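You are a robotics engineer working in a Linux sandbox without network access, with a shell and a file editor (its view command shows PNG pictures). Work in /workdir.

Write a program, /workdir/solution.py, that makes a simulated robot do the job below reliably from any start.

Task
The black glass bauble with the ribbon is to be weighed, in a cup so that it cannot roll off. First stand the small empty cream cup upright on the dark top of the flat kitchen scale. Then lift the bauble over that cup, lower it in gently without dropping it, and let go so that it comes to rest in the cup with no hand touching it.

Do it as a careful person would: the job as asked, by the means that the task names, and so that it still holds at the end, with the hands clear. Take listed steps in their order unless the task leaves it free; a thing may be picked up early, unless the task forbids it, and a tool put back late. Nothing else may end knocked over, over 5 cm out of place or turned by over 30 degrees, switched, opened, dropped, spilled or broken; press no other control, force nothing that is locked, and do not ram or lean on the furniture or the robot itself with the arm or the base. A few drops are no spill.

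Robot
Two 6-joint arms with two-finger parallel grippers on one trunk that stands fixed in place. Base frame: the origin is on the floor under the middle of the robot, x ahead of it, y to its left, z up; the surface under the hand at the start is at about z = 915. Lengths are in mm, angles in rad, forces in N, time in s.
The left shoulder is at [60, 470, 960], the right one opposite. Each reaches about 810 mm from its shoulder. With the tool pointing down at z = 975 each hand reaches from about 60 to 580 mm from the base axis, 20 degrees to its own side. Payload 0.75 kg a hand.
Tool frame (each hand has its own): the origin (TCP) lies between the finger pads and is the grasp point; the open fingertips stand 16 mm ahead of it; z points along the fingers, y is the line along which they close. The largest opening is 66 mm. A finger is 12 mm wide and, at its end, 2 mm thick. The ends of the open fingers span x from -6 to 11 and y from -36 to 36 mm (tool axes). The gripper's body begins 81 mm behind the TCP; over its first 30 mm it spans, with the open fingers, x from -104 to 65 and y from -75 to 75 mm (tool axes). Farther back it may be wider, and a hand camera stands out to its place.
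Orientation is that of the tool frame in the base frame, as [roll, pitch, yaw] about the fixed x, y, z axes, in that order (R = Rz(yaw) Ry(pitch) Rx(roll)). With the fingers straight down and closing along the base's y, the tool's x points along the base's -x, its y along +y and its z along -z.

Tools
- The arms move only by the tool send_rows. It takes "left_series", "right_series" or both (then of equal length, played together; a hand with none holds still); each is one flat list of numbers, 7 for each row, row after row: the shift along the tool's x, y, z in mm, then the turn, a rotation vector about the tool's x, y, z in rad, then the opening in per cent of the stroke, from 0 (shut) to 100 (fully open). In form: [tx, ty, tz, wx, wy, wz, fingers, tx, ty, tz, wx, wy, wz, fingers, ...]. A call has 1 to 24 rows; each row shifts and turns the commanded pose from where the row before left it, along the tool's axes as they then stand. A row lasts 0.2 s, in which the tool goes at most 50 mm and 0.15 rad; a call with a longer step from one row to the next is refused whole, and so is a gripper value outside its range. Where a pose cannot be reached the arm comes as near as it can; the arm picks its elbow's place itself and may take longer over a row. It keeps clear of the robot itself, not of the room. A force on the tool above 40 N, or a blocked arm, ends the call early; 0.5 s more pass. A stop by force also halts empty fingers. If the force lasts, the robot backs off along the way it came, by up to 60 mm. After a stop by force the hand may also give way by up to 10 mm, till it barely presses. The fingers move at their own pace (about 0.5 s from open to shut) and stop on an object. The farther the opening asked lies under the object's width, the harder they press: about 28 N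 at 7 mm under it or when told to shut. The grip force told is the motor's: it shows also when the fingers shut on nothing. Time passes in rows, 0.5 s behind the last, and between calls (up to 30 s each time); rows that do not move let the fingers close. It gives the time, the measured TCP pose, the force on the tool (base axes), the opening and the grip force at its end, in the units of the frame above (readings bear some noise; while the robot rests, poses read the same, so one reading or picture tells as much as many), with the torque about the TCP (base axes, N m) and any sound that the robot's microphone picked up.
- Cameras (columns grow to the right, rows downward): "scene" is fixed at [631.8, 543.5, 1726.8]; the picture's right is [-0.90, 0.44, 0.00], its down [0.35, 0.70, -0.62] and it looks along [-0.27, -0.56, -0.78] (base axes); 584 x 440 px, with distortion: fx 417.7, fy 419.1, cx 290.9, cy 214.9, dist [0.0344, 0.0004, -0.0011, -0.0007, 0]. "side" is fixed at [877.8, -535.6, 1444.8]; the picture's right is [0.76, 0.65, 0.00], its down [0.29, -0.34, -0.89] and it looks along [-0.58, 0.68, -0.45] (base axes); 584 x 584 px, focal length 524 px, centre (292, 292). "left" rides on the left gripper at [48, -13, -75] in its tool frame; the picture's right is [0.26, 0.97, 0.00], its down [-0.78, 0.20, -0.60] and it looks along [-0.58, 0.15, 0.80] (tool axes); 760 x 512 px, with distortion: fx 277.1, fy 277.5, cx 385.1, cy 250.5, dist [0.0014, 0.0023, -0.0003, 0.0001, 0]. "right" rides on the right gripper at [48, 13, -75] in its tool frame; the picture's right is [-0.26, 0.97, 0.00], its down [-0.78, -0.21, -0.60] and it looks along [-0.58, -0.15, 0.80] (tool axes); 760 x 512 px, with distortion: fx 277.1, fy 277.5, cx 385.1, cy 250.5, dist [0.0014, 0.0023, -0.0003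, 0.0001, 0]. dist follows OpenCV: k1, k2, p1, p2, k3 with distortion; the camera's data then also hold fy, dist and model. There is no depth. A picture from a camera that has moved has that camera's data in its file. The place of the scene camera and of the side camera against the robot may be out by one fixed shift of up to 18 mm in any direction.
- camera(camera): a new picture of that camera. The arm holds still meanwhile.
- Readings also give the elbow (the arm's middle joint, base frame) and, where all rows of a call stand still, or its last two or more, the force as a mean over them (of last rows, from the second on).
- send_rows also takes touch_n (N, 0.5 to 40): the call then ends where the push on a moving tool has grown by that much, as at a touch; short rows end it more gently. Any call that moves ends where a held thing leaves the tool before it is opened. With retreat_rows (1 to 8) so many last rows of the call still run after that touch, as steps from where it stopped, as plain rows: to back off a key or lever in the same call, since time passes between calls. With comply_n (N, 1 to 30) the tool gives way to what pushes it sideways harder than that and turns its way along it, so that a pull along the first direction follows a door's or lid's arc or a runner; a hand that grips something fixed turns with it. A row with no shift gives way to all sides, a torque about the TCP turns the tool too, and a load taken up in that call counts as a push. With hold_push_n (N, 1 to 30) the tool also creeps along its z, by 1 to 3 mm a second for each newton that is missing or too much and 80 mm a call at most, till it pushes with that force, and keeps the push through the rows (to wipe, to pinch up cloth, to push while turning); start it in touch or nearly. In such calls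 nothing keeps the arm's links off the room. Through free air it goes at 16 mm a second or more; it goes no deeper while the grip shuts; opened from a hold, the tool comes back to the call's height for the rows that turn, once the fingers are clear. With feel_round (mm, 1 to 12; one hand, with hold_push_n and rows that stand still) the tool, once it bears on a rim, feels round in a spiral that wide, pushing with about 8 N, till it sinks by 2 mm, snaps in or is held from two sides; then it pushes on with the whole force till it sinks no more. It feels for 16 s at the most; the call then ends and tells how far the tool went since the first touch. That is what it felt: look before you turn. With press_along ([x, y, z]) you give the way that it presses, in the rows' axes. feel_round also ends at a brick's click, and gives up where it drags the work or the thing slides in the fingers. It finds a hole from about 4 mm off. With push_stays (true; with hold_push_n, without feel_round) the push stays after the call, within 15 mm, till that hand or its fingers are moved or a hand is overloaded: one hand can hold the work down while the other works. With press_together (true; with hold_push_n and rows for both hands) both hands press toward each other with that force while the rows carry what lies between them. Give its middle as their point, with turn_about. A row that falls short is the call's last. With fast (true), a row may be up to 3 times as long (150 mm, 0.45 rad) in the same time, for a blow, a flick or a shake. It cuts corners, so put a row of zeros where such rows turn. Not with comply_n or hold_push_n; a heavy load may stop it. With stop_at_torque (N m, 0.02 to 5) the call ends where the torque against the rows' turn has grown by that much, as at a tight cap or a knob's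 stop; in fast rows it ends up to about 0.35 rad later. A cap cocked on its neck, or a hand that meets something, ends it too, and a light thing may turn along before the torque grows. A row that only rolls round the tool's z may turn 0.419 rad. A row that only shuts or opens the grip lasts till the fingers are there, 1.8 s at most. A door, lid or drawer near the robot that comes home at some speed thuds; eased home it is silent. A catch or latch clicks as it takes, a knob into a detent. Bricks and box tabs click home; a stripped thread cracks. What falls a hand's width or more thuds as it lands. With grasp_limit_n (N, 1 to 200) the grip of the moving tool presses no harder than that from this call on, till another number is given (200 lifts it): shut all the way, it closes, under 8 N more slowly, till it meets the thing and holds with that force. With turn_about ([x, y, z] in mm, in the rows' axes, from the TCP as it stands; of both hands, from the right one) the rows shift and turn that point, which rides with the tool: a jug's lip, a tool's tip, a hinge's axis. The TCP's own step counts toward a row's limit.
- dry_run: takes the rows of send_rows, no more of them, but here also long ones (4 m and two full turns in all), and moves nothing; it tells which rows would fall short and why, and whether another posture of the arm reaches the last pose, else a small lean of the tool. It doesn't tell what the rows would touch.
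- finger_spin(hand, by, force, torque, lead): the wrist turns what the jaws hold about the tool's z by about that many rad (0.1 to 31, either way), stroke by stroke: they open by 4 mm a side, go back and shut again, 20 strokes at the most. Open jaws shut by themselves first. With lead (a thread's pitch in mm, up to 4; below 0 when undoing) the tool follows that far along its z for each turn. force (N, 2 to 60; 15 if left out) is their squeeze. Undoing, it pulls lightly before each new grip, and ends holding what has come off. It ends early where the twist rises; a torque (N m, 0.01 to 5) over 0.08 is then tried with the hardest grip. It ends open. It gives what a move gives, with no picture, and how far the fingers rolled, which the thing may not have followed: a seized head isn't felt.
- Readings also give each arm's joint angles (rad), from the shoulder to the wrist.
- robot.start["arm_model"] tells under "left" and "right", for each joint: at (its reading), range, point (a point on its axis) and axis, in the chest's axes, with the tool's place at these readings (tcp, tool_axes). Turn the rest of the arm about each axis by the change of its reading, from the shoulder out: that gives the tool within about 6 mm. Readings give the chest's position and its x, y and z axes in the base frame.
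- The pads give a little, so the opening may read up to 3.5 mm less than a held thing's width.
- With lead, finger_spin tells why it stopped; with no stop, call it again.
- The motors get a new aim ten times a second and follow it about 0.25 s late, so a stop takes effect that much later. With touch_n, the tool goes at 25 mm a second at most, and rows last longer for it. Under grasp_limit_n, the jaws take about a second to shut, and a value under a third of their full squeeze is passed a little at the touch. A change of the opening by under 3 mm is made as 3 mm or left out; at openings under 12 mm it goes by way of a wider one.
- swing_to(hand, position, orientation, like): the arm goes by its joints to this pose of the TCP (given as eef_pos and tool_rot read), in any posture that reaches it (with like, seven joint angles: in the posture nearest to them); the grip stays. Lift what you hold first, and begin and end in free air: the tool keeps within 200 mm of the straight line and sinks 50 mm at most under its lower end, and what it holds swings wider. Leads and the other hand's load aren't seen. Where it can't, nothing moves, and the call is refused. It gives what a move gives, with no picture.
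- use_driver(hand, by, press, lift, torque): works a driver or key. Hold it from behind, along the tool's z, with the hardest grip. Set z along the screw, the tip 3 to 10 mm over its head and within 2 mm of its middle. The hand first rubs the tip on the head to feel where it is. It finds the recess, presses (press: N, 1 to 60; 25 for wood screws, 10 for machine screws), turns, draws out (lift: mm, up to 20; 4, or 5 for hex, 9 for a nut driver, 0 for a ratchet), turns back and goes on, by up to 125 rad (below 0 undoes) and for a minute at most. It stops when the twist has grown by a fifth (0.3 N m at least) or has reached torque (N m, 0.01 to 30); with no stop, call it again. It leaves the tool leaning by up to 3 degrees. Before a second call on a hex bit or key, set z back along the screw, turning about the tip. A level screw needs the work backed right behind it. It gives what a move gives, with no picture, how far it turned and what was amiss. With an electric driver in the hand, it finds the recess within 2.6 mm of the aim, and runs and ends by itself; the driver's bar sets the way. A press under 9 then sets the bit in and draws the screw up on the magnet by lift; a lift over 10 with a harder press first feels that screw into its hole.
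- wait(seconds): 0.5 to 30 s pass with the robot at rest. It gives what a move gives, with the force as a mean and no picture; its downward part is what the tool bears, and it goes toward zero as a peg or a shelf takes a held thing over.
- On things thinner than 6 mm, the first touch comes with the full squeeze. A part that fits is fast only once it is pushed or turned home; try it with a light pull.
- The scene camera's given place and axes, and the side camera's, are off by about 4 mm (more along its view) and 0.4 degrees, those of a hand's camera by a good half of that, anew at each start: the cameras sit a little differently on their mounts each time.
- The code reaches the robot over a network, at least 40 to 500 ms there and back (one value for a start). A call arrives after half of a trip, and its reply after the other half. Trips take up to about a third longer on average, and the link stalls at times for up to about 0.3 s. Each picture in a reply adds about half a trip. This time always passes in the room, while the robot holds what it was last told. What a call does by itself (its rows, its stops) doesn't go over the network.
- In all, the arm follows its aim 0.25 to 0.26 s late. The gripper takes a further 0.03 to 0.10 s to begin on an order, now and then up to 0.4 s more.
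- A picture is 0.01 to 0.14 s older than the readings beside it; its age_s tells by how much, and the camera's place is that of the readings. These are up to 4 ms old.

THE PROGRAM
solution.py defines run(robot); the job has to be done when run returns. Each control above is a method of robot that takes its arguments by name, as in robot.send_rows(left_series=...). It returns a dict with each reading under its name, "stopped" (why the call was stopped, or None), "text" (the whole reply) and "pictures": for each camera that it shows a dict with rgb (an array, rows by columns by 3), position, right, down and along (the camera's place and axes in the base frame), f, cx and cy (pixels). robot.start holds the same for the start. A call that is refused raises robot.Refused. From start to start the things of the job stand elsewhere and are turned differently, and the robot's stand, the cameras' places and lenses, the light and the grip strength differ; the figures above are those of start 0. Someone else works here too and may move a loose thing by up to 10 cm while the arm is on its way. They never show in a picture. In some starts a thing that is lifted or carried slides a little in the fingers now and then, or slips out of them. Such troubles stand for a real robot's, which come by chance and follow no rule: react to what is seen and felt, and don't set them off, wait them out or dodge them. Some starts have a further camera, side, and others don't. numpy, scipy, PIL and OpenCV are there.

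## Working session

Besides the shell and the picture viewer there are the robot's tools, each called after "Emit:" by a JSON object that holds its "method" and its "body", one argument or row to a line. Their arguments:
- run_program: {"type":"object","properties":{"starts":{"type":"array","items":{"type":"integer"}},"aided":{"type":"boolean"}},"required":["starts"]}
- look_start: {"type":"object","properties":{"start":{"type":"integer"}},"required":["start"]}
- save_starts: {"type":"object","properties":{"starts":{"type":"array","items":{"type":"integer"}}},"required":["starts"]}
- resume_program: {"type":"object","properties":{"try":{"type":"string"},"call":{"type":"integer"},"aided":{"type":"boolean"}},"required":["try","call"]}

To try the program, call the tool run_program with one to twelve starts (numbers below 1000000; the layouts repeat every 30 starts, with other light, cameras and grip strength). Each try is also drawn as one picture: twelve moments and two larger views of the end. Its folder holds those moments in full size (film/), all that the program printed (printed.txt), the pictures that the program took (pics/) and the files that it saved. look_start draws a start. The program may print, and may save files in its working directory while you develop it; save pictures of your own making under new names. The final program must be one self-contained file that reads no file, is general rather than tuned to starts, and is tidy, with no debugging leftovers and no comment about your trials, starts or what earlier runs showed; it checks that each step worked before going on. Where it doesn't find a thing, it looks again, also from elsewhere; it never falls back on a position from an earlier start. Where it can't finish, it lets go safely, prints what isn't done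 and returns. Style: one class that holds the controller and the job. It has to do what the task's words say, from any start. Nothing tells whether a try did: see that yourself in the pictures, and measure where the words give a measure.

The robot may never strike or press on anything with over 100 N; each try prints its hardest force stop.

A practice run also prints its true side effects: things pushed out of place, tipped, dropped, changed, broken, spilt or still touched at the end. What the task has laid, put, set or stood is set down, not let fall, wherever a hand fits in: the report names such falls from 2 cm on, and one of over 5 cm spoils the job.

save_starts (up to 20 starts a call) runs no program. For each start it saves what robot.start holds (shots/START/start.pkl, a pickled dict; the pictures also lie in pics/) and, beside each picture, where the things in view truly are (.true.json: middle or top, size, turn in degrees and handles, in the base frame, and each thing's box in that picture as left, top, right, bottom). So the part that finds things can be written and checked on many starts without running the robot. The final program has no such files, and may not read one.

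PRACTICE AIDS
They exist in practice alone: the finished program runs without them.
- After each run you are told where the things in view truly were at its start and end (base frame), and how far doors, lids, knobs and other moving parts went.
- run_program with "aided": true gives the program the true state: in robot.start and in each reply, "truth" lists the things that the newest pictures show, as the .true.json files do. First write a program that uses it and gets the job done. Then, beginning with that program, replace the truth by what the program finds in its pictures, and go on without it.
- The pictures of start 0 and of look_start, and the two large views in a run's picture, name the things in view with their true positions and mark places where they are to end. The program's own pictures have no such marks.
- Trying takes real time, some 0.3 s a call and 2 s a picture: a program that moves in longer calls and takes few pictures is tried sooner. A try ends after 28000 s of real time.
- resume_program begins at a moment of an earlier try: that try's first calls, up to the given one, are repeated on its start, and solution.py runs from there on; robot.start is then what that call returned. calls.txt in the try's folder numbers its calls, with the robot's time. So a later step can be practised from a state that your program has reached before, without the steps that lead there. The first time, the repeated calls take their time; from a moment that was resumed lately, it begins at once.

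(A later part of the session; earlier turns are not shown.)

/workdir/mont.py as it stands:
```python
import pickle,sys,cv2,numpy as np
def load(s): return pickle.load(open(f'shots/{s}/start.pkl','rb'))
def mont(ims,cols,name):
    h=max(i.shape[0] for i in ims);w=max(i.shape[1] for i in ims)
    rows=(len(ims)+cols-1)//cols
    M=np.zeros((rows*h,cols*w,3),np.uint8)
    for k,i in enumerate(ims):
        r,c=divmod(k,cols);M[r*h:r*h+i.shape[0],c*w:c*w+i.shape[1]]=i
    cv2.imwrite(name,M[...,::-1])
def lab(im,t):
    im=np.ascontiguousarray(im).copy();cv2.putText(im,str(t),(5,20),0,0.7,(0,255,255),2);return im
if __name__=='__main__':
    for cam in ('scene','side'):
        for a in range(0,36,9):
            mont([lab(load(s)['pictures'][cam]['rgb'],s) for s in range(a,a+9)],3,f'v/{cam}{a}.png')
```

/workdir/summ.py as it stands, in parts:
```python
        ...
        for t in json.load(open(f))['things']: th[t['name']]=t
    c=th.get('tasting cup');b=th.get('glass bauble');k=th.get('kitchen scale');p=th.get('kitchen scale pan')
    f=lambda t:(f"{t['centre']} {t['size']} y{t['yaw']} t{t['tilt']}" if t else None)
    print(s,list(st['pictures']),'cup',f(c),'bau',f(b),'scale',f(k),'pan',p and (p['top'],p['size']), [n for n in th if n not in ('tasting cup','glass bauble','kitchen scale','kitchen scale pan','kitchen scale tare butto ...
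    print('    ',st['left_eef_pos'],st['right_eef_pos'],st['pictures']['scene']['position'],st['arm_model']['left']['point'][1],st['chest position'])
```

View /workdir/v/scene0.png

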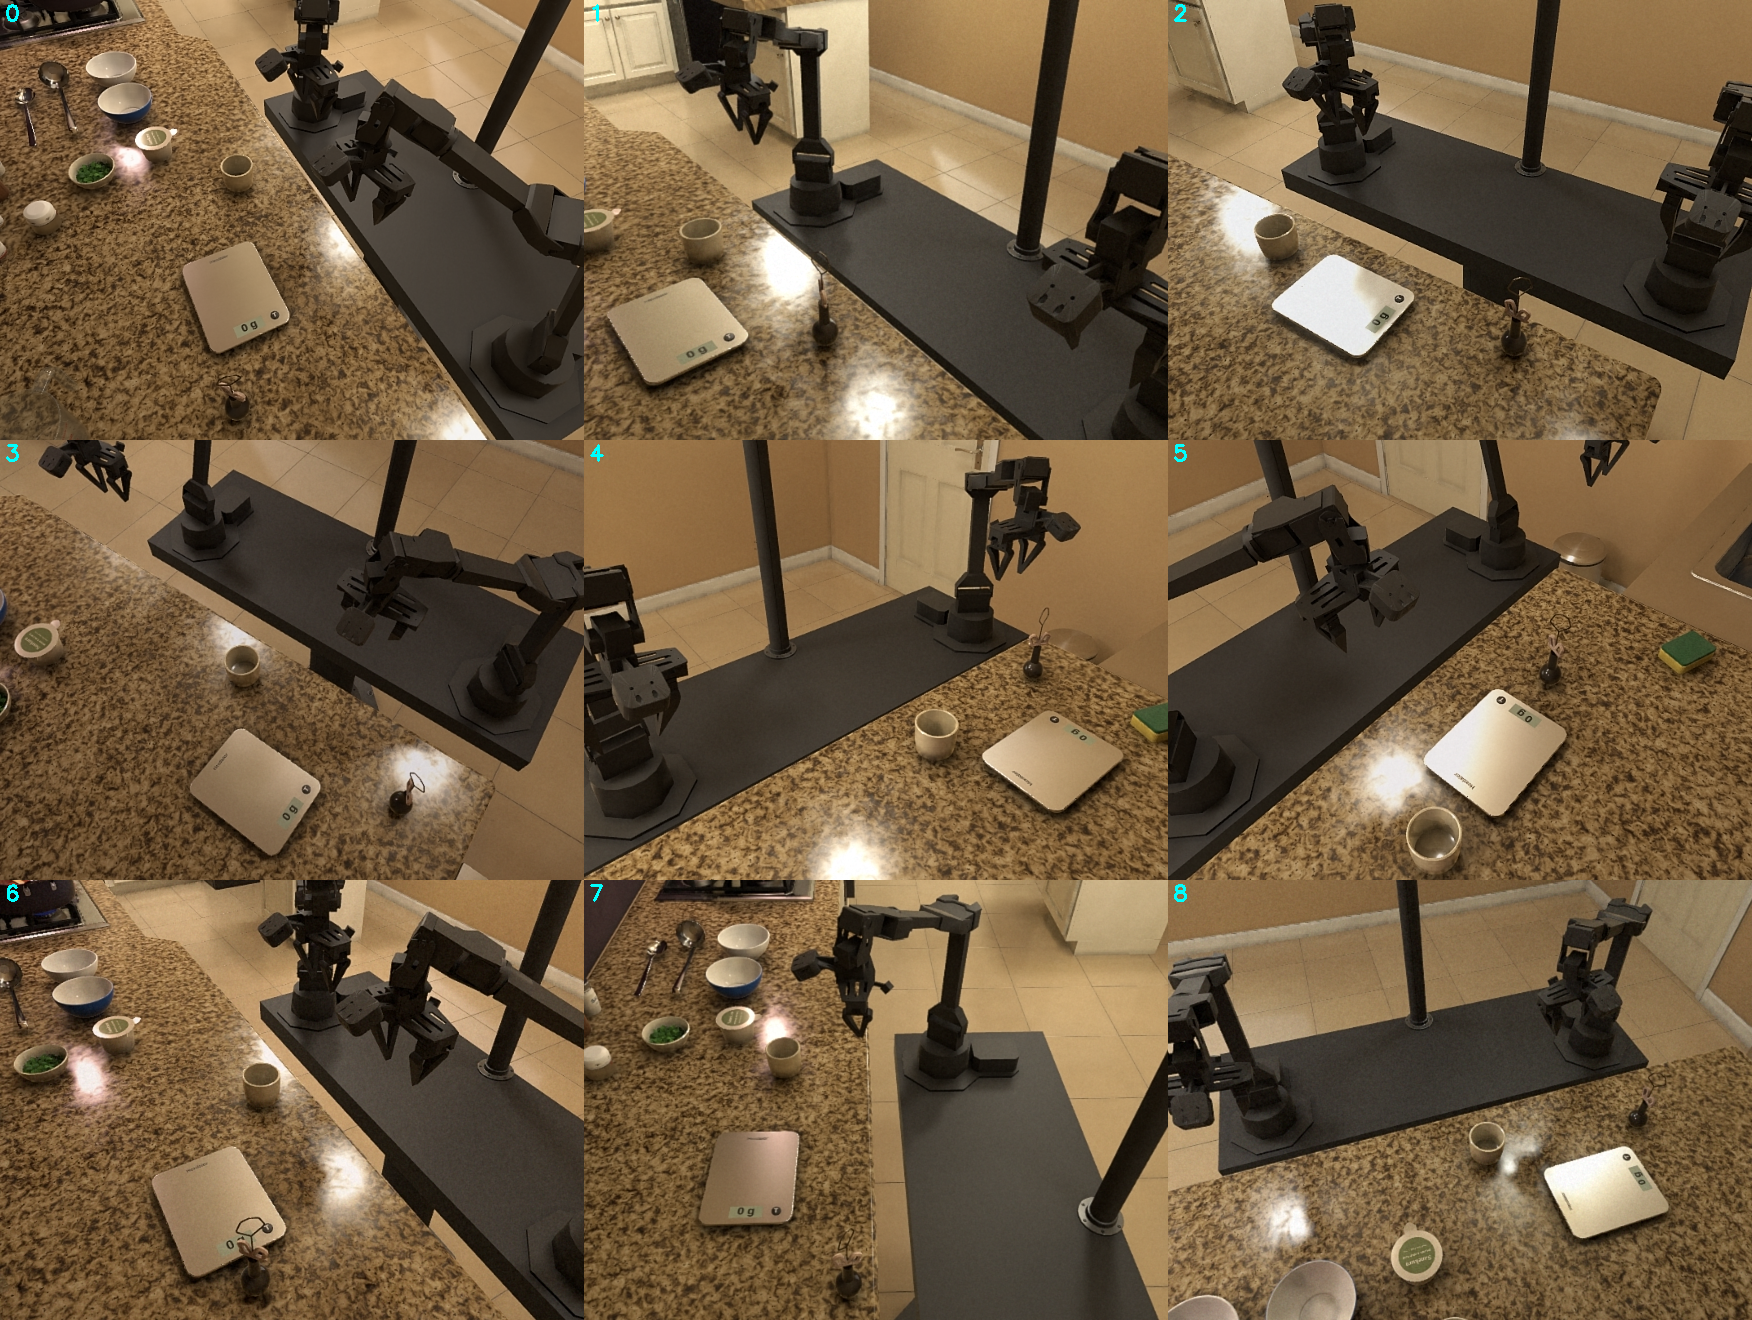

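View /workdir/v/scene9.png

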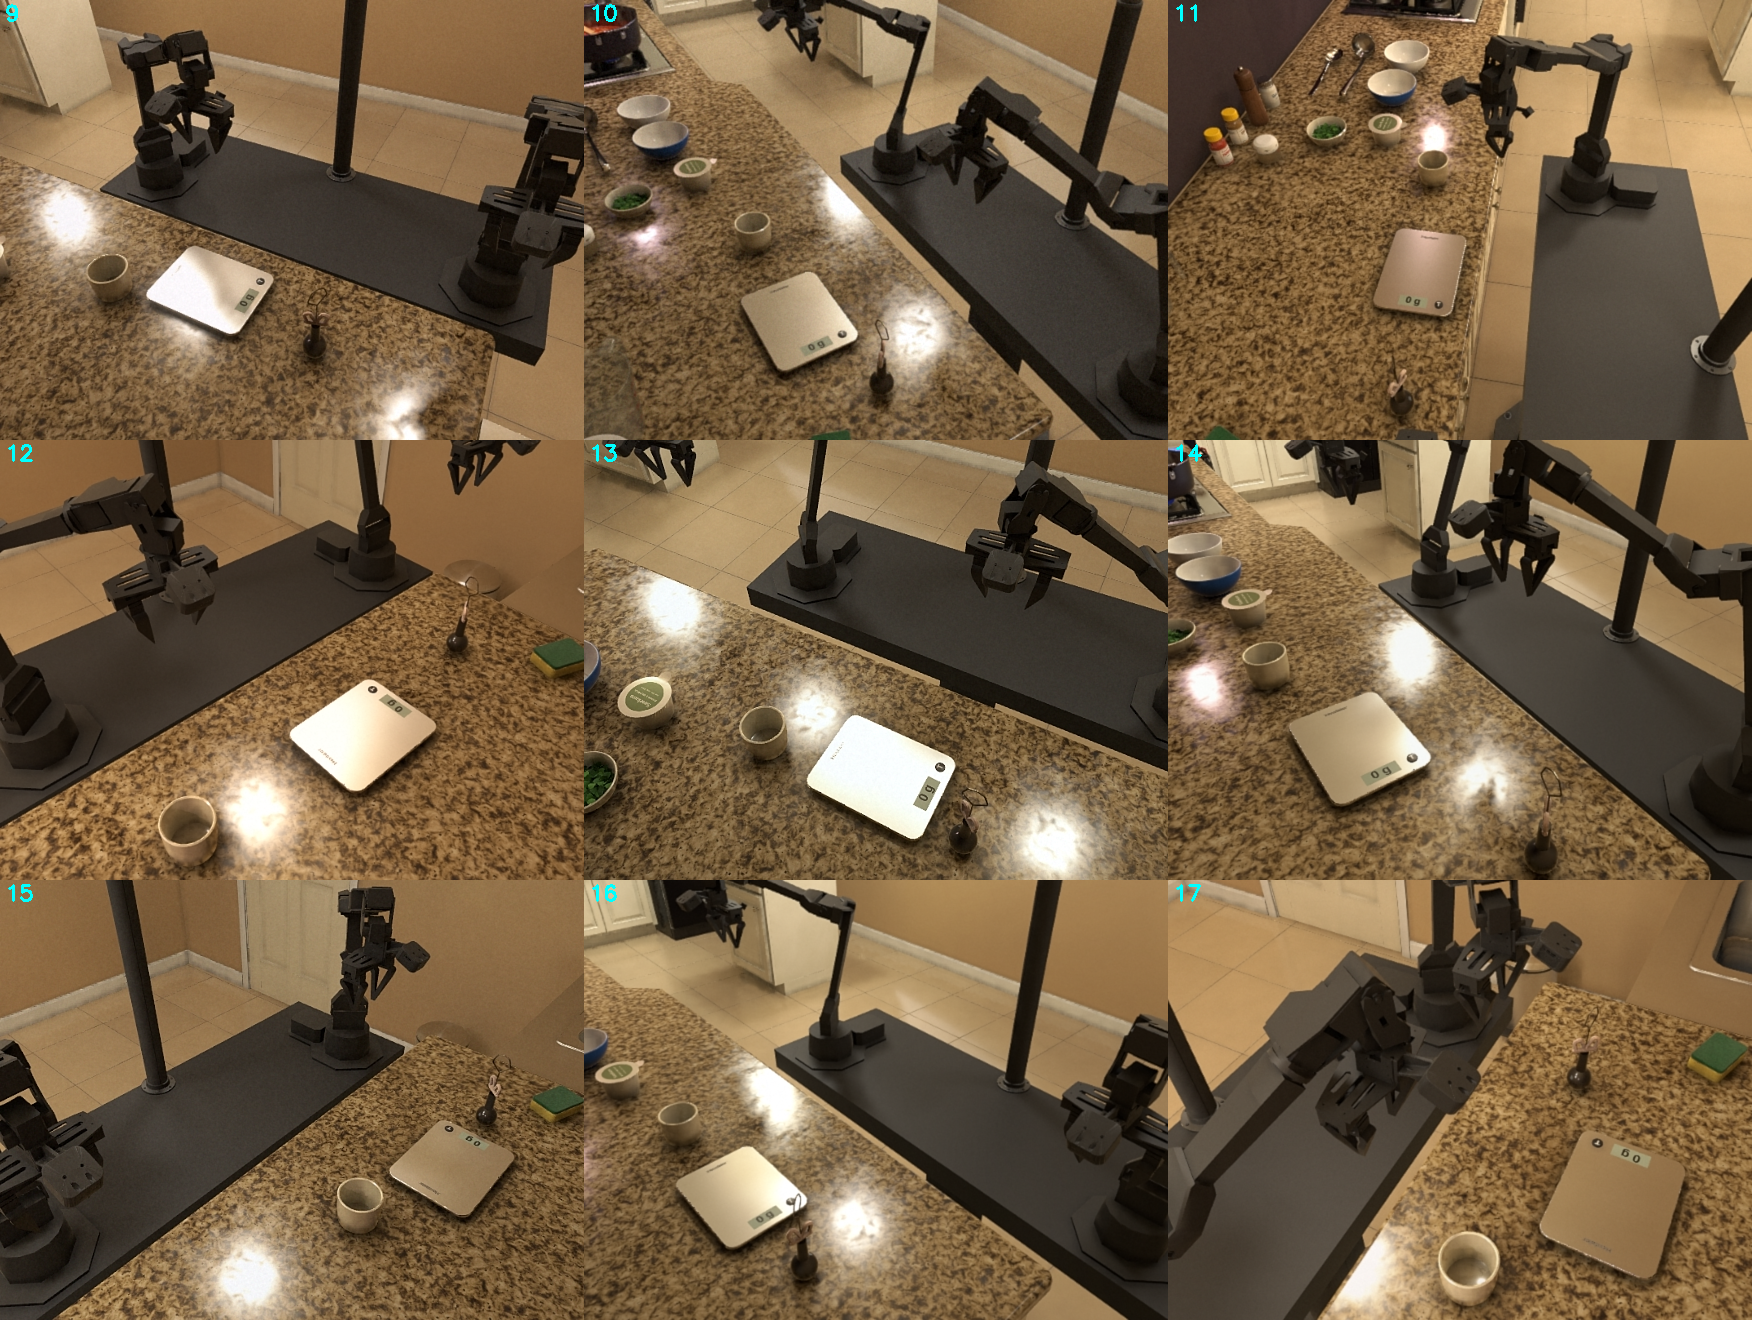

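View /workdir/v/side0.png

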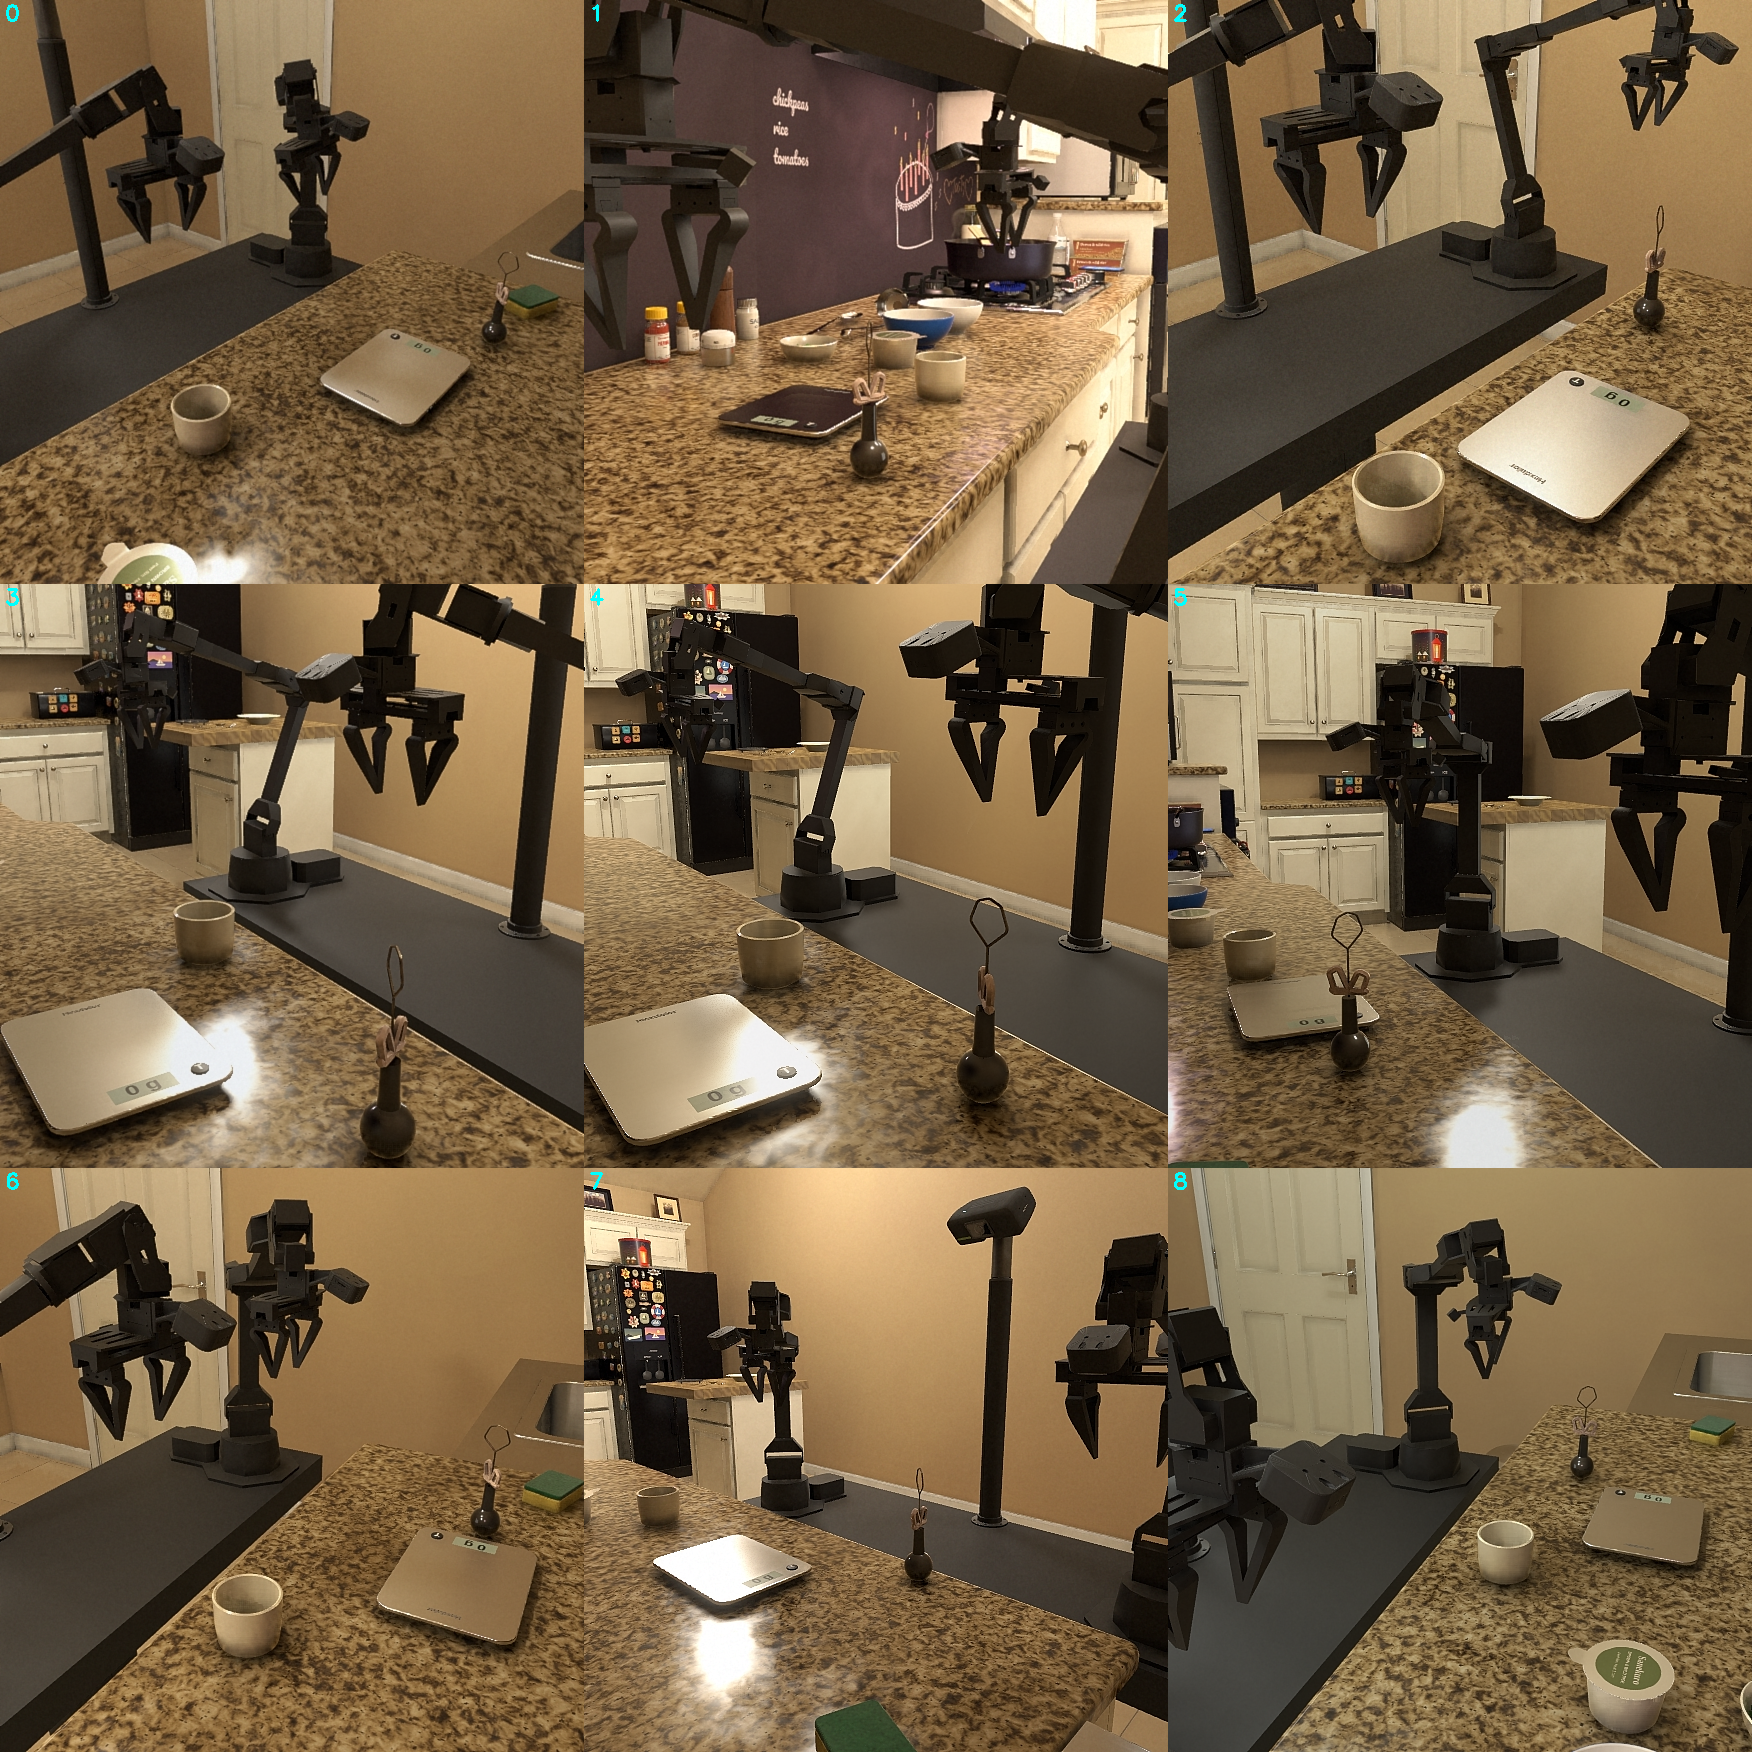

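```bash
cd /workdir; cat > util.py <<'E'
import pickle,json,glob,os,cv2,numpy as np
from mont import load,mont,lab
def truth(s):
    th={}
    for f in glob.glob(f'shots/{s}/pics/*.true.json'):
        for t in json.load(open(f))['things']: th[t['name']]=t
    return th
def truthcam(s,c):
    return {t['name']:t for t in json.load(open(f'shots/{s}/pics/000_{c}.true.json'))['things']}
def proj(p,X):
    X=np.asarray(X,float)-p['position']
    z=X@p['along'];x=X@p['right']/z;y=X@p['down']/z
    d=p.get('dist')
    if d is not None:
        r2=x*x+y*y;k=1+d[0]*r2+d[1]*r2*r2+d[4]*r2**3
        x,y=x*k+2*d[2]*x*y+d[3]*(r2+2*x*x),y*k+d[2]*(r2+2*y*y)+2*d[3]*x*y
    return np.stack([p['f']*x+p['cx'],p.get('fy',p['f'])*y+p['cy']],-1)
E
cat > t1.py <<'E'
from util import *
ims=[]
for s in (4,5,3,1):
    p=load(s)['pictures']['side'];t=truthcam(s,'side')['glass bauble']
    b=t['box'];c=np.array(t['centre'])
    x0=(b[0]+b[2])//2-45;y0=b[1]-15;K=4
    im=cv2.resize(np.pad(p['rgb'],((0,100),(0,100),(0,0)))[y0:y0+260,x0:x0+90],None,fx=K,fy=K,interpolation=cv2.INTER_CUBIC)
    im=(255*(im/255.)**0.7).astype(np.uint8)
    for h in range(0,190,10):
        u=(proj(p,[c[0],c[1],915+h])-[x0,y0]+.5)*K
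        cv2.circle(im,tuple(u.astype(int)),2,(0,255,0),-1);cv2.putText(im,str(h),(int(u[0])+100,int(u[1])+4),0,.4,(0,255,0),1)
    cv2.rectangle(im,((b[0]-x0)*K,(b[1]-y0)*K),((b[2]-x0+1)*K,(b[3]-y0+1)*K),(255,0,255),1)
    ims.append(im)
mont(ims,4,'v/a.png')
# offsets
for s in range(40):
    st=load(s);o=[]
    for c in ('scene','side'):
        p=st['pictures'][c];T=truthcam(s,c)
        t=T.get('tasting cup')
        if t and 'box' in t:
            a=np.linspace(0,6.3,60);C=t['centre']
            P=np.concatenate([np.c_[C[0]+r*np.cos(a),C[1]+r*np.sin(a),z+0*a] for r,z in ((39.5,981),(39,935),(30,915))])
            u=proj(p,P);bb=np.r_[u.min(0),u.max(0)];d=np.array(t['box'])-bb
            dist=np.linalg.norm(np.array(C)-p['position'])
            o.append((c,np.round([(d[0]+d[2])/2*dist/p['f'],(d[1]+d[3])/2*dist/p['f']],1).tolist(),int(dist),round(p['f'])))
    print(s,o)
E
python3 t1.py
```

```text
0 [('scene', [0.7, 5.8], 1096, 418), ('side', [3.3, -19.0], 754, 524)]
1 [('scene', [-10.1, -7.8], 1235, 592), ('side', [-6.4, -14.1], 1253, 802)]
2 [('scene', [3.3, -21.1], 1112, 501), ('side', [-1.5, -12.7], 660, 715)]
3 [('scene', [1.4, 3.2], 1056, 456), ('side', [0.3, -7.3], 968, 714)]
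4 [('scene', [-6.9, -11.1], 989, 511), ('side', [-9.3, -6.8], 846, 689)]
5 [('scene', [5.5, 8.0], 796, 488), ('side', [-11.0, -10.1], 1228, 752)]
6 [('scene', [4.0, -10.9], 1024, 478), ('side', [-11.2, -7.9], 744, 620)]
7 [('scene', [-9.3, -10.7], 1323, 548), ('side', [7.8, -9.7], 1198, 543)]
8 [('scene', [-5.0, 0.9], 1039, 454), ('side', [-2.7, -13.7], 1002, 694)]
9 [('scene', [-7.2, -7.4], 1044, 472), ('side', [0.2, -8.5], 650, 730)]
10 [('scene', [-7.4, -11.3], 1403, 592), ('side', [10.3, -7.3], 898, 526)]
11 [('scene', [6.2, 1.7], 1308, 488), ('side', [7.0, -16.8], 706, 682)]
12 [('scene', [2.7, -13.3], 823, 534), ('side', [5.5, -1.7], 1351, 802)]
13 [('scene', [-5.1, -3.1], 960, 510), ('side', [1.7, -4.6], 999, 734)]
14 [('scene', [-10.1, 1.5], 1090, 517), ('side', [12.7, -14.2], 775, 608)]
15 [('scene', [6.6, -6.2], 964, 527), ('side', [-3.3, -3.9], 941, 664)]
16 [('scene', [-7.5, -2.5], 1235, 540), ('side', [4.8, -12.7], 995, 802)]
17 [('scene', [-2.6, 7.2], 824, 576), ('side', [-2.4, -17.6], 1021, 758)]
18 [('scene', [-2.9, -2.2], 812, 554), ('side', [5.8, -11.4], 1024, 790)]
19 [('scene', [5.5, -7.9], 1010, 492), ('side', [-3.1, -11.7], 653, 730)]
20 [('scene', [-0.9, -9.0], 1038, 535), ('side', [9.0, -8.2], 707, 634)]
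21 [('scene', [-7.2, -1.6], 793, 422), ('side', [0.8, -9.1], 1435, 793)]
22 [('scene', [-12.1, -7.8], 735, 519), ('side', [11.6, -10.7], 1208, 672)]
23 [('scene', [-10.2, -6.4], 762, 526), ('side', [7.1, -10.3], 1203, 548)]
24 [('scene', [-7.9, -1.1], 704, 592), ('side', [6.3, -14.8], 873, 740)]
25 [('scene', [15.7, -11.1], 912, 592), ('side', [-5.1, -3.9], 1196, 802)]
26 [('scene', [-0.0, -2.7], 1626, 592), ('side', [-2.5, -0.7], 1250, 578)]
27 [('scene', [-14.0, -1.1], 1208, 570), ('side', [8.6, -2.0], 679, 742)]
28 [('scene', [-9.7, -13.5], 1212, 408), ('side', [8.5, -1.2], 651, 633)]
29 [('scene', [-9.5, -10.4], 891, 522), ('side', [10.1, -6.5], 1074, 740)]
30 [('scene', [7.2, -4.7], 842, 512), ('side', [4.5, -19.3], 991, 802)]
31 [('scene', [-8.6, 12.6], 1258, 592), ('side', [-15.3, -6.4], 1233, 616)]
32 [('scene', [-9.9, -3.9], 1175, 592), ('side', [4.0, -16.5], 585, 726)]
33 [('scene', [-10.1, 3.1], 1009, 494), ('side', [5.9, -8.8], 975, 515)]
34 [('scene', [8.4, -1.7], 990, 468), ('side', [2.8, -13.8], 977, 760)]
35 [('scene', [-5.9, 1.4], 1200, 560), ('side', [-8.3, -9.0], 932, 524)]
36 [('scene', [-0.6, -6.1], 840, 572), ('side', [4.6, -6.1], 999, 650)]
37 [('scene', [-7.0, -12.7], 1263, 592), ('side', [9.6, -12.7], 628, 744)]
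38 [('scene', [-9.4, 7.5], 1301, 592), ('side', [3.3, -13.7], 968, 667)]
39 [('scene', [-12.9, -4.2], 789, 487), ('side', [3.9, -11.4], 873, 626)]
```

View /workdir/v/a.png

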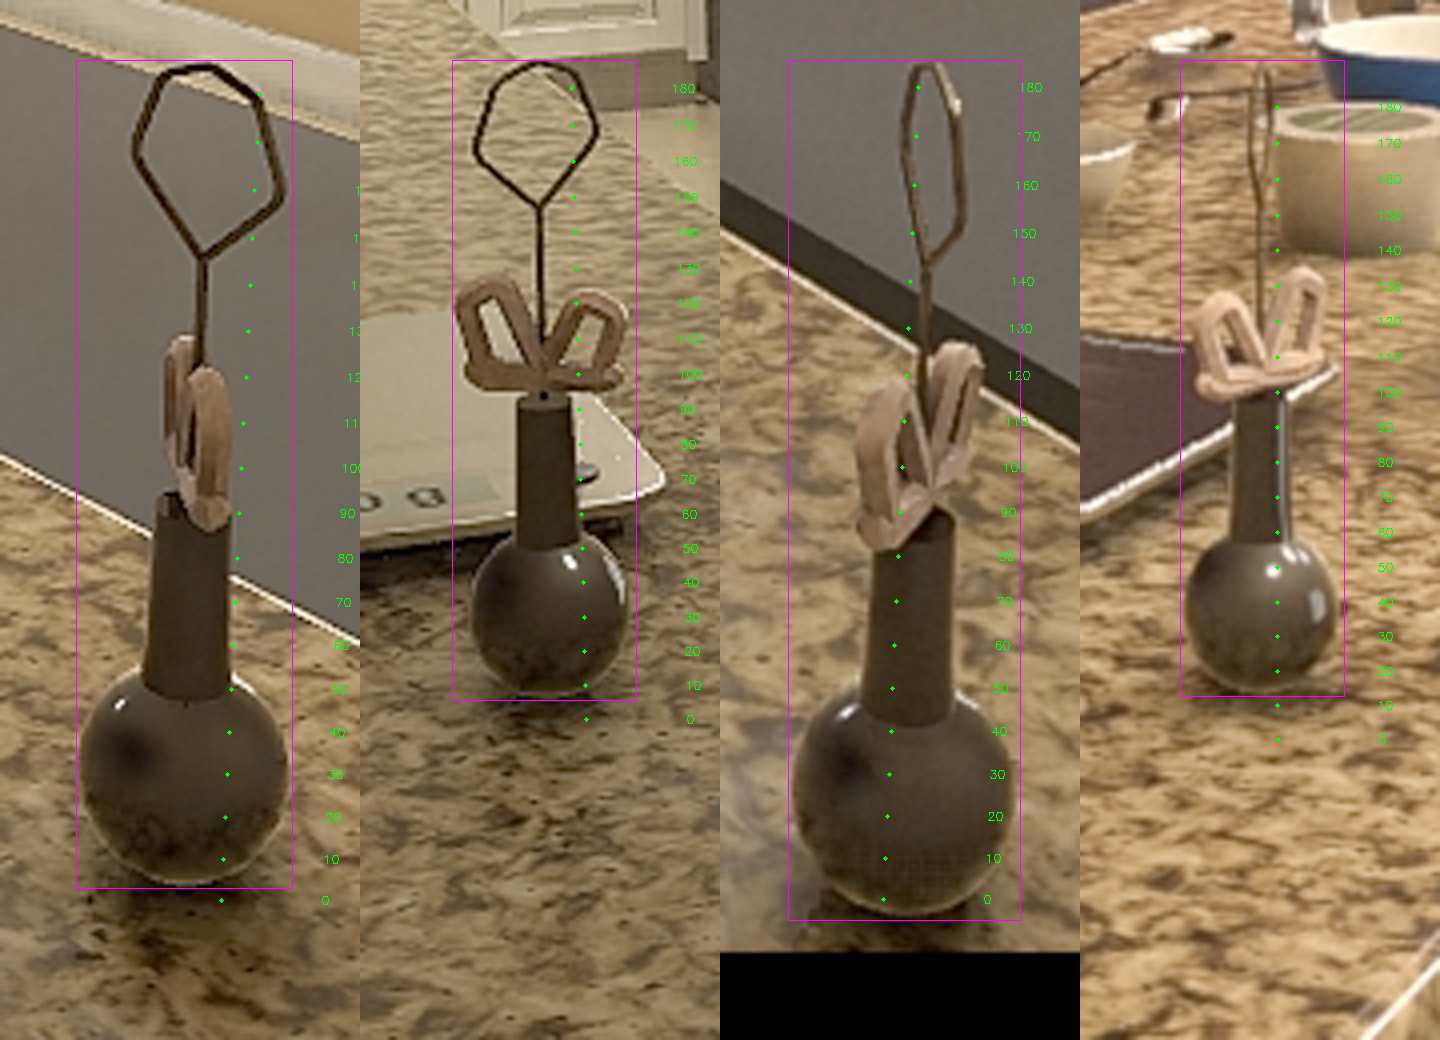

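```bash
cd /workdir; cat > t2.py <<'E'
from util import *
L=np.array([60,470]);R=np.array([60,-470])
for s in range(30):
    t=truth(s);c=np.array(t['tasting cup']['centre'][:2]);b=np.array(t['glass bauble']['centre'][:2]);p=np.array(t['kitchen scale pan']['top'][:2])
    d=lambda x:(int(np.linalg.norm(x-L)),int(np.linalg.norm(x-R)))
    print(s,'cup',d(c),'pan',d(p),'bau',d(b),'  best cup',min(max(d(c)[i],d(p)[i]) for i in (0,1)),'best bau',min(max(d(b)[i],d(p)[i]) for i in (0,1)), 'b-p',b-p,'c-p',c-p)
m=load(0)['arm_model']
for h in m:
    P=np.array(m[h]['point']+[m[h]['tcp']]);print(np.linalg.norm(np.diff(P,axis=0),axis=1))
for s in (1,4,8,12):
    for n,t in truth(s).items():
        if n in('film lid','sponge','rice cup','cereal bowl'):print(s,t)
E
python3 t2.py
```

```text
0 cup (760, 451) pan (624, 738) bau (586, 966)   best cup 738 best bau 624 b-p [ 75. 231.] c-p [-129. -282.]
1 cup (864, 390) pan (789, 585) bau (525, 598)   best cup 585 best bau 598 b-p [-183.  193.] c-p [-131. -167.]
2 cup (841, 451) pan (701, 603) bau (426, 821)   best cup 603 best bau 701 b-p [-78. 330.] c-p [ -46. -200.]
3 cup (609, 556) pan (635, 810) bau (405, 961)   best cup 635 best bau 635 b-p [-140.  269.] c-p [-196. -168.]
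4 cup (577, 572) pan (599, 770) bau (333, 859)   best cup 599 best bau 599 b-p [-186.  210.] c-p [-159. -127.]
5 cup (891, 476) pan (716, 539) bau (537, 690)   best cup 539 best bau 690 b-p [-19. 218.] c-p [  37. -184.]
6 cup (675, 497) pan (659, 779) bau (576, 913)   best cup 675 best bau 659 b-p [  0. 175.] c-p [-195. -203.]
7 cup (927, 404) pan (687, 587) bau (375, 693)   best cup 587 best bau 687 b-p [-188.  249.] c-p [ -36. -303.]
8 cup (556, 577) pan (559, 830) bau (360, 923)   best cup 559 best bau 559 b-p [-140.  185.] c-p [-173. -187.]
9 cup (827, 494) pan (640, 531) bau (469, 773)   best cup 531 best bau 640 b-p [ 37. 269.] c-p [  86. -166.]
10 cup (886, 571) pan (709, 722) bau (526, 864)   best cup 722 best bau 709 b-p [-62. 240.] c-p [ -15. -254.]
11 cup (922, 418) pan (651, 544) bau (404, 792)   best cup 544 best bau 651 b-p [-30. 315.] c-p [  37. -291.]
12 cup (955, 419) pan (693, 593) bau (453, 843)   best cup 593 best bau 693 b-p [-30. 337.] c-p [ -25. -324.]
13 cup (862, 580) pan (684, 659) bau (605, 826)   best cup 659 best bau 684 b-p [ 45. 186.] c-p [  42. -198.]
14 cup (861, 618) pan (638, 722) bau (387, 963)   best cup 722 best bau 638 b-p [-107.  353.] c-p [  62. -252.]
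15 cup (682, 589) pan (587, 786) bau (493, 937)   best cup 682 best bau 587 b-p [-15. 193.] c-p [ -64. -208.]
16 cup (932, 569) pan (760, 674) bau (625, 845)   best cup 674 best bau 760 b-p [ 10. 238.] c-p [   0. -224.]
17 cup (675, 502) pan (621, 741) bau (391, 865)   best cup 675 best bau 621 b-p [-130.  230.] c-p [-141. -195.]
18 cup (812, 463) pan (618, 664) bau (530, 832)   best cup 664 best bau 618 b-p [ 31. 187.] c-p [ -35. -269.]
19 cup (807, 552) pan (631, 730) bau (389, 827)   best cup 730 best bau 631 b-p [-148.  211.] c-p [ -17. -256.]
20 cup (739, 406) pan (613, 585) bau (392, 701)   best cup 585 best bau 613 b-p [-108.  198.] c-p [ -65. -185.]
21 cup (1045, 441) pan (824, 603) bau (614, 846)   best cup 603 best bau 824 b-p [ 20. 348.] c-p [ -81. -310.]
22 cup (890, 509) pan (756, 610) bau (451, 775)   best cup 610 best bau 756 b-p [-120.  318.] c-p [ -16. -178.]
23 cup (835, 444) pan (815, 700) bau (510, 768)   best cup 700 best bau 768 b-p [-173.  268.] c-p [-195. -173.]
24 cup (758, 577) pan (672, 763) bau (539, 860)   best cup 758 best bau 672 b-p [-53. 169.] c-p [ -74. -199.]
25 cup (690, 561) pan (624, 738) bau (384, 773)   best cup 690 best bau 624 b-p [-182.  157.] c-p [ -80. -169.]
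26 cup (903, 442) pan (833, 615) bau (506, 744)   best cup 615 best bau 744 b-p [-137.  326.] c-p [-116. -162.]
27 cup (898, 493) pan (734, 628) bau (542, 622)   best cup 628 best bau 628 b-p [-147.  127.] c-p [ -27. -223.]
28 cup (841, 424) pan (810, 636) bau (571, 813)   best cup 636 best bau 810 b-p [-49. 312.] c-p [-160. -147.]
29 cup (784, 640) pan (639, 805) bau (406, 939)   best cup 784 best bau 639 b-p [-143.  253.] c-p [ -11. -237.]
[ 48.           0.         305.86313933 199.99259986 100.03694318
 104.80467547  95.00447358]
[ 48.1          0.         305.88659663 199.96114623  99.99529989
 104.70749734  95.00657872]
1 {'name': 'film lid', 'centre': [576.0, -500.0, 973.0], 'corners': [[576.0, -547.0, 972.0], [626.0, -504.0, 972.0], [584.0, -454.0, 972.0], [515.0, -500.0, 976.0]], 'top_z': 976.0, 'own_corners': [[550.0, -464.0, 972.0], [550.0, -536.0, 972.0], [610.0, -536.0, 972.0], [610.0, -464.0, 972.0]], 'lies_open': 1.0}
1 {'name': 'sponge', 'centre': [630.0, 390.0, 931.0], 'corners': [[643.0, 337.0, 918.0], [674.0, 422.0, 918.0], [617.0, 442.0, 918.0], [587.0, 358.0, 932.0]], 'top_z': 947.0, 'box': [251, 283, 324, 339]}
1 {'name': 'rice cup', 'centre': [580.0, -500.0, 944.0], 'size': [89.0, 87.0, 57.0], 'yaw': -90.0, 'tilt': 0, 'foot_top_z': [915.0, 972.0]}
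4 {'name': 'film lid', 'centre': [576.0, -500.0, 973.0], 'corners': [[576.0, -547.0, 972.0], [627.0, -504.0, 972.0], [584.0, -453.0, 972.0], [516.0, -500.0, 976.0]], 'top_z': 976.0, 'own_corners': [[550.0, -464.0, 972.0], [550.0, -536.0, 972.0], [610.0, -536.0, 972.0], [610.0, -464.0, 972.0]], 'lies_open': 1.0}
4 {'name': 'rice cup', 'centre': [580.0, -500.0, 944.0], 'size': [89.0, 87.0, 57.0], 'yaw': -90.0, 'tilt': 0, 'foot_top_z': [915.0, 972.0]}
4 {'name': 'sponge', 'centre': [630.0, 390.0, 931.0], 'corners': [[643.0, 338.0, 918.0], [673.0, 422.0, 918.0], [617.0, 442.0, 918.0], [586.0, 358.0, 932.0]], 'top_z': 947.0, 'box': [370, 309, 435, 362]}
4 {'name': 'cereal bowl', 'centre': [610.0, -690.0, 949.0], 'size': [150.0, 148.0, 68.0], 'yaw': -180.0, 'tilt': 0, 'foot_top_z': [915.0, 983.0]}
8 {'name': 'cereal bowl', 'centre': [610.0, -580.0, 949.0], 'size': [150.0, 148.0, 68.0], 'yaw': -180.0, 'tilt': 0, 'foot_top_z': [915.0, 983.0]}
8 {'name': 'film lid', 'centre': [576.0, -200.0, 973.0], 'corners': [[576.0, -247.0, 972.0], [627.0, -204.0, 972.0], [584.0, -153.0, 972.0], [516.0, -200.0, 976.0]], 'top_z': 976.0, 'own_corners': [[550.0, -164.0, 972.0], [550.0, -236.0, 972.0], [610.0, -236.0, 972.0], [610.0, -164.0, 972.0]], 'lies_open': 1.0}
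8 {'name': 'rice cup', 'centre': [580.0, -200.0, 944.0], 'size': [89.0, 87.0, 57.0], 'yaw': -90.0, 'tilt': 0, 'foot_top_z': [915.0, 972.0]}
12 {'name': 'film lid', 'centre': [576.0, -500.0, 973.0], 'corners': [[576.0, -547.0, 972.0], [626.0, -504.0, 972.0], [584.0, -454.0, 972.0], [515.0, -500.0, 976.0]], 'top_z': 976.0, 'own_corners': [[550.0, -464.0, 972.0], [550.0, -536.0, 972.0], [610.0, -536.0, 972.0], [610.0, -464.0, 972.0]], 'lies_open': 1.0}
12 {'name': 'sponge', 'centre': [630.0, 390.0, 931.0], 'corners': [[643.0, 337.0, 918.0], [674.0, 422.0, 918.0], [617.0, 442.0, 918.0], [587.0, 358.0, 932.0]], 'top_z': 947.0, 'box': [251, 286, 324, 341]}
12 {'name': 'rice cup', 'centre': [580.0, -500.0, 944.0], 'size': [89.0, 87.0, 57.0], 'yaw': -90.0, 'tilt': 0, 'foot_top_z': [915.0, 972.0]}
```

```bash
cd /workdir; cat > solution.py <<'E'
import numpy as np, pickle, json
from scipy.spatial.transform import Rotation as Rot
SH={'left':np.array([60,470.]),'right':np.array([60,-470.])}
def frame(head,tilt):
    f=np.array([np.cos(head),np.sin(head),0]);y=np.array([-f[1],f[0],0])
    z=np.sin(tilt)*f-np.cos(tilt)*np.array([0,0,1.])
    return np.c_[np.cross(y,z),y,z]
class C:
    def __init__(s,robot):
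        s.r=robot;s.last=robot.start;s.log=[]
        s.cmd={h:s.pose(h) for h in SH};s.g={h:100 for h in SH}
    def pose(s,h): return np.array(s.last[h+'_eef_pos'],float),Rot.from_euler('xyz',s.last[h+'_tool_rot']).as_matrix()
    def rep(s,h,tag):
        p,R=s.pose(h);cp,cR=s.cmd[h];L=s.last
        print(tag,'t',L['clock'],'p',p,'err',np.round(p-cp,1),'rot',np.round(np.degrees(Rot.from_matrix(R@cR.T).as_rotvec()),2),'F',L[h+'_contact_force'],'w',L[h+'_grip_width'],L[h+'_finger_force'],L['stopped'],list(L.get('pictures',{})))
    def move(s,h,p,R=None,g=None,step=25,**kw):
        p0,R0=s.cmd[h];R=R0 if R is None else R;p=np.array(p,float)
        if g is not None:s.g[h]=g
        w=Rot.from_matrix(R0.T@R).as_rotvec()
        n=int(max(1,np.ceil(np.linalg.norm(p-p0)/step),np.ceil(np.linalg.norm(w)/0.12)))
        rows=[]
        for i in range(n):
            Ri=R0@Rot.from_rotvec(w*i/n).as_matrix()
            rows.append(list(Ri.T@(p-p0)/n)+list(w/n)+[s.g[h]])
        for a in range(0,n,24):
            s.last=s.r.send_rows(**{h+'_series':[float(v) for r in rows[a:a+24] for v in r]},**kw)
        s.cmd[h]=(p,R);s.rep(h,'move')
    def pic(s,c):
        r=s.r.camera(camera=c);s.log.append((c,r,dict(s.last,pictures=None)));return r
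def run(robot):
    c=C(robot);T={t['name']:t for t in robot.start['truth']}
    cup=np.array(T['tasting cup']['centre']);b=np.array(T['glass bauble']['centre']);pan=np.array(T['kitchen scale pan']['top'])
    print(robot.dry_run(left_series=[0,0,0,0,0,0,100, 0,0,900,0,0,0,100])['text'])
    h='right'
    c.move(h,c.cmd[h][0]);print(c.last['text']);print([k for k in c.last])
    c.move(h,c.cmd[h][0])
    for d in (2,2,2,2,-2,-2,-2,-2): c.move(h,c.cmd[h][0]+[0,0,d])
    for d in (2,2,2,-2,-2,-2): c.move(h,c.cmd[h][0]+[0,d,0])
    hd=np.arctan2(*(cup[:2]-SH[h])[::-1]);R=frame(hd,np.radians(30))
    rim=np.r_[cup[:2],975]+R[:,1]*37
    c.move(h,rim-R[:,2]*150,R);r=c.pic(h);print(r['text'],list(r))
    c.move(h,rim-R[:,2]*80,R);c.pic(h)
    c.move(h,rim-R[:,2]*45,R);c.pic(h);c.pic('side')
    c.move(h,rim-R[:,2]*150,R)
    c.move(h,c.cmd[h][0],g=0);c.pic(h)
    c.move(h,c.cmd[h][0],g=50);c.pic(h)
    h='left'
    hd=np.arctan2(*(b[:2]-SH[h])[::-1]);R=frame(hd,np.radians(60));f=np.array([np.cos(hd),np.sin(hd),0])
    n=np.r_[b[:2],985]
    c.move(h,n-f*160+[0,0,170],R);c.pic(h)
    c.move(h,n-f*120+[0,0,60],R);c.pic(h)
    c.move(h,n-f*70+[0,0,20],R);c.pic(h)
    c.move(h,n-f*35+[0,0,10],R);c.pic(h);c.pic('side');c.pic('scene')
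    c.move(h,n-f*120+[0,0,60],R)
    pickle.dump(c.log,open('log.pkl','wb'))
def _x(): pass
E
```

```text
(no output)
```

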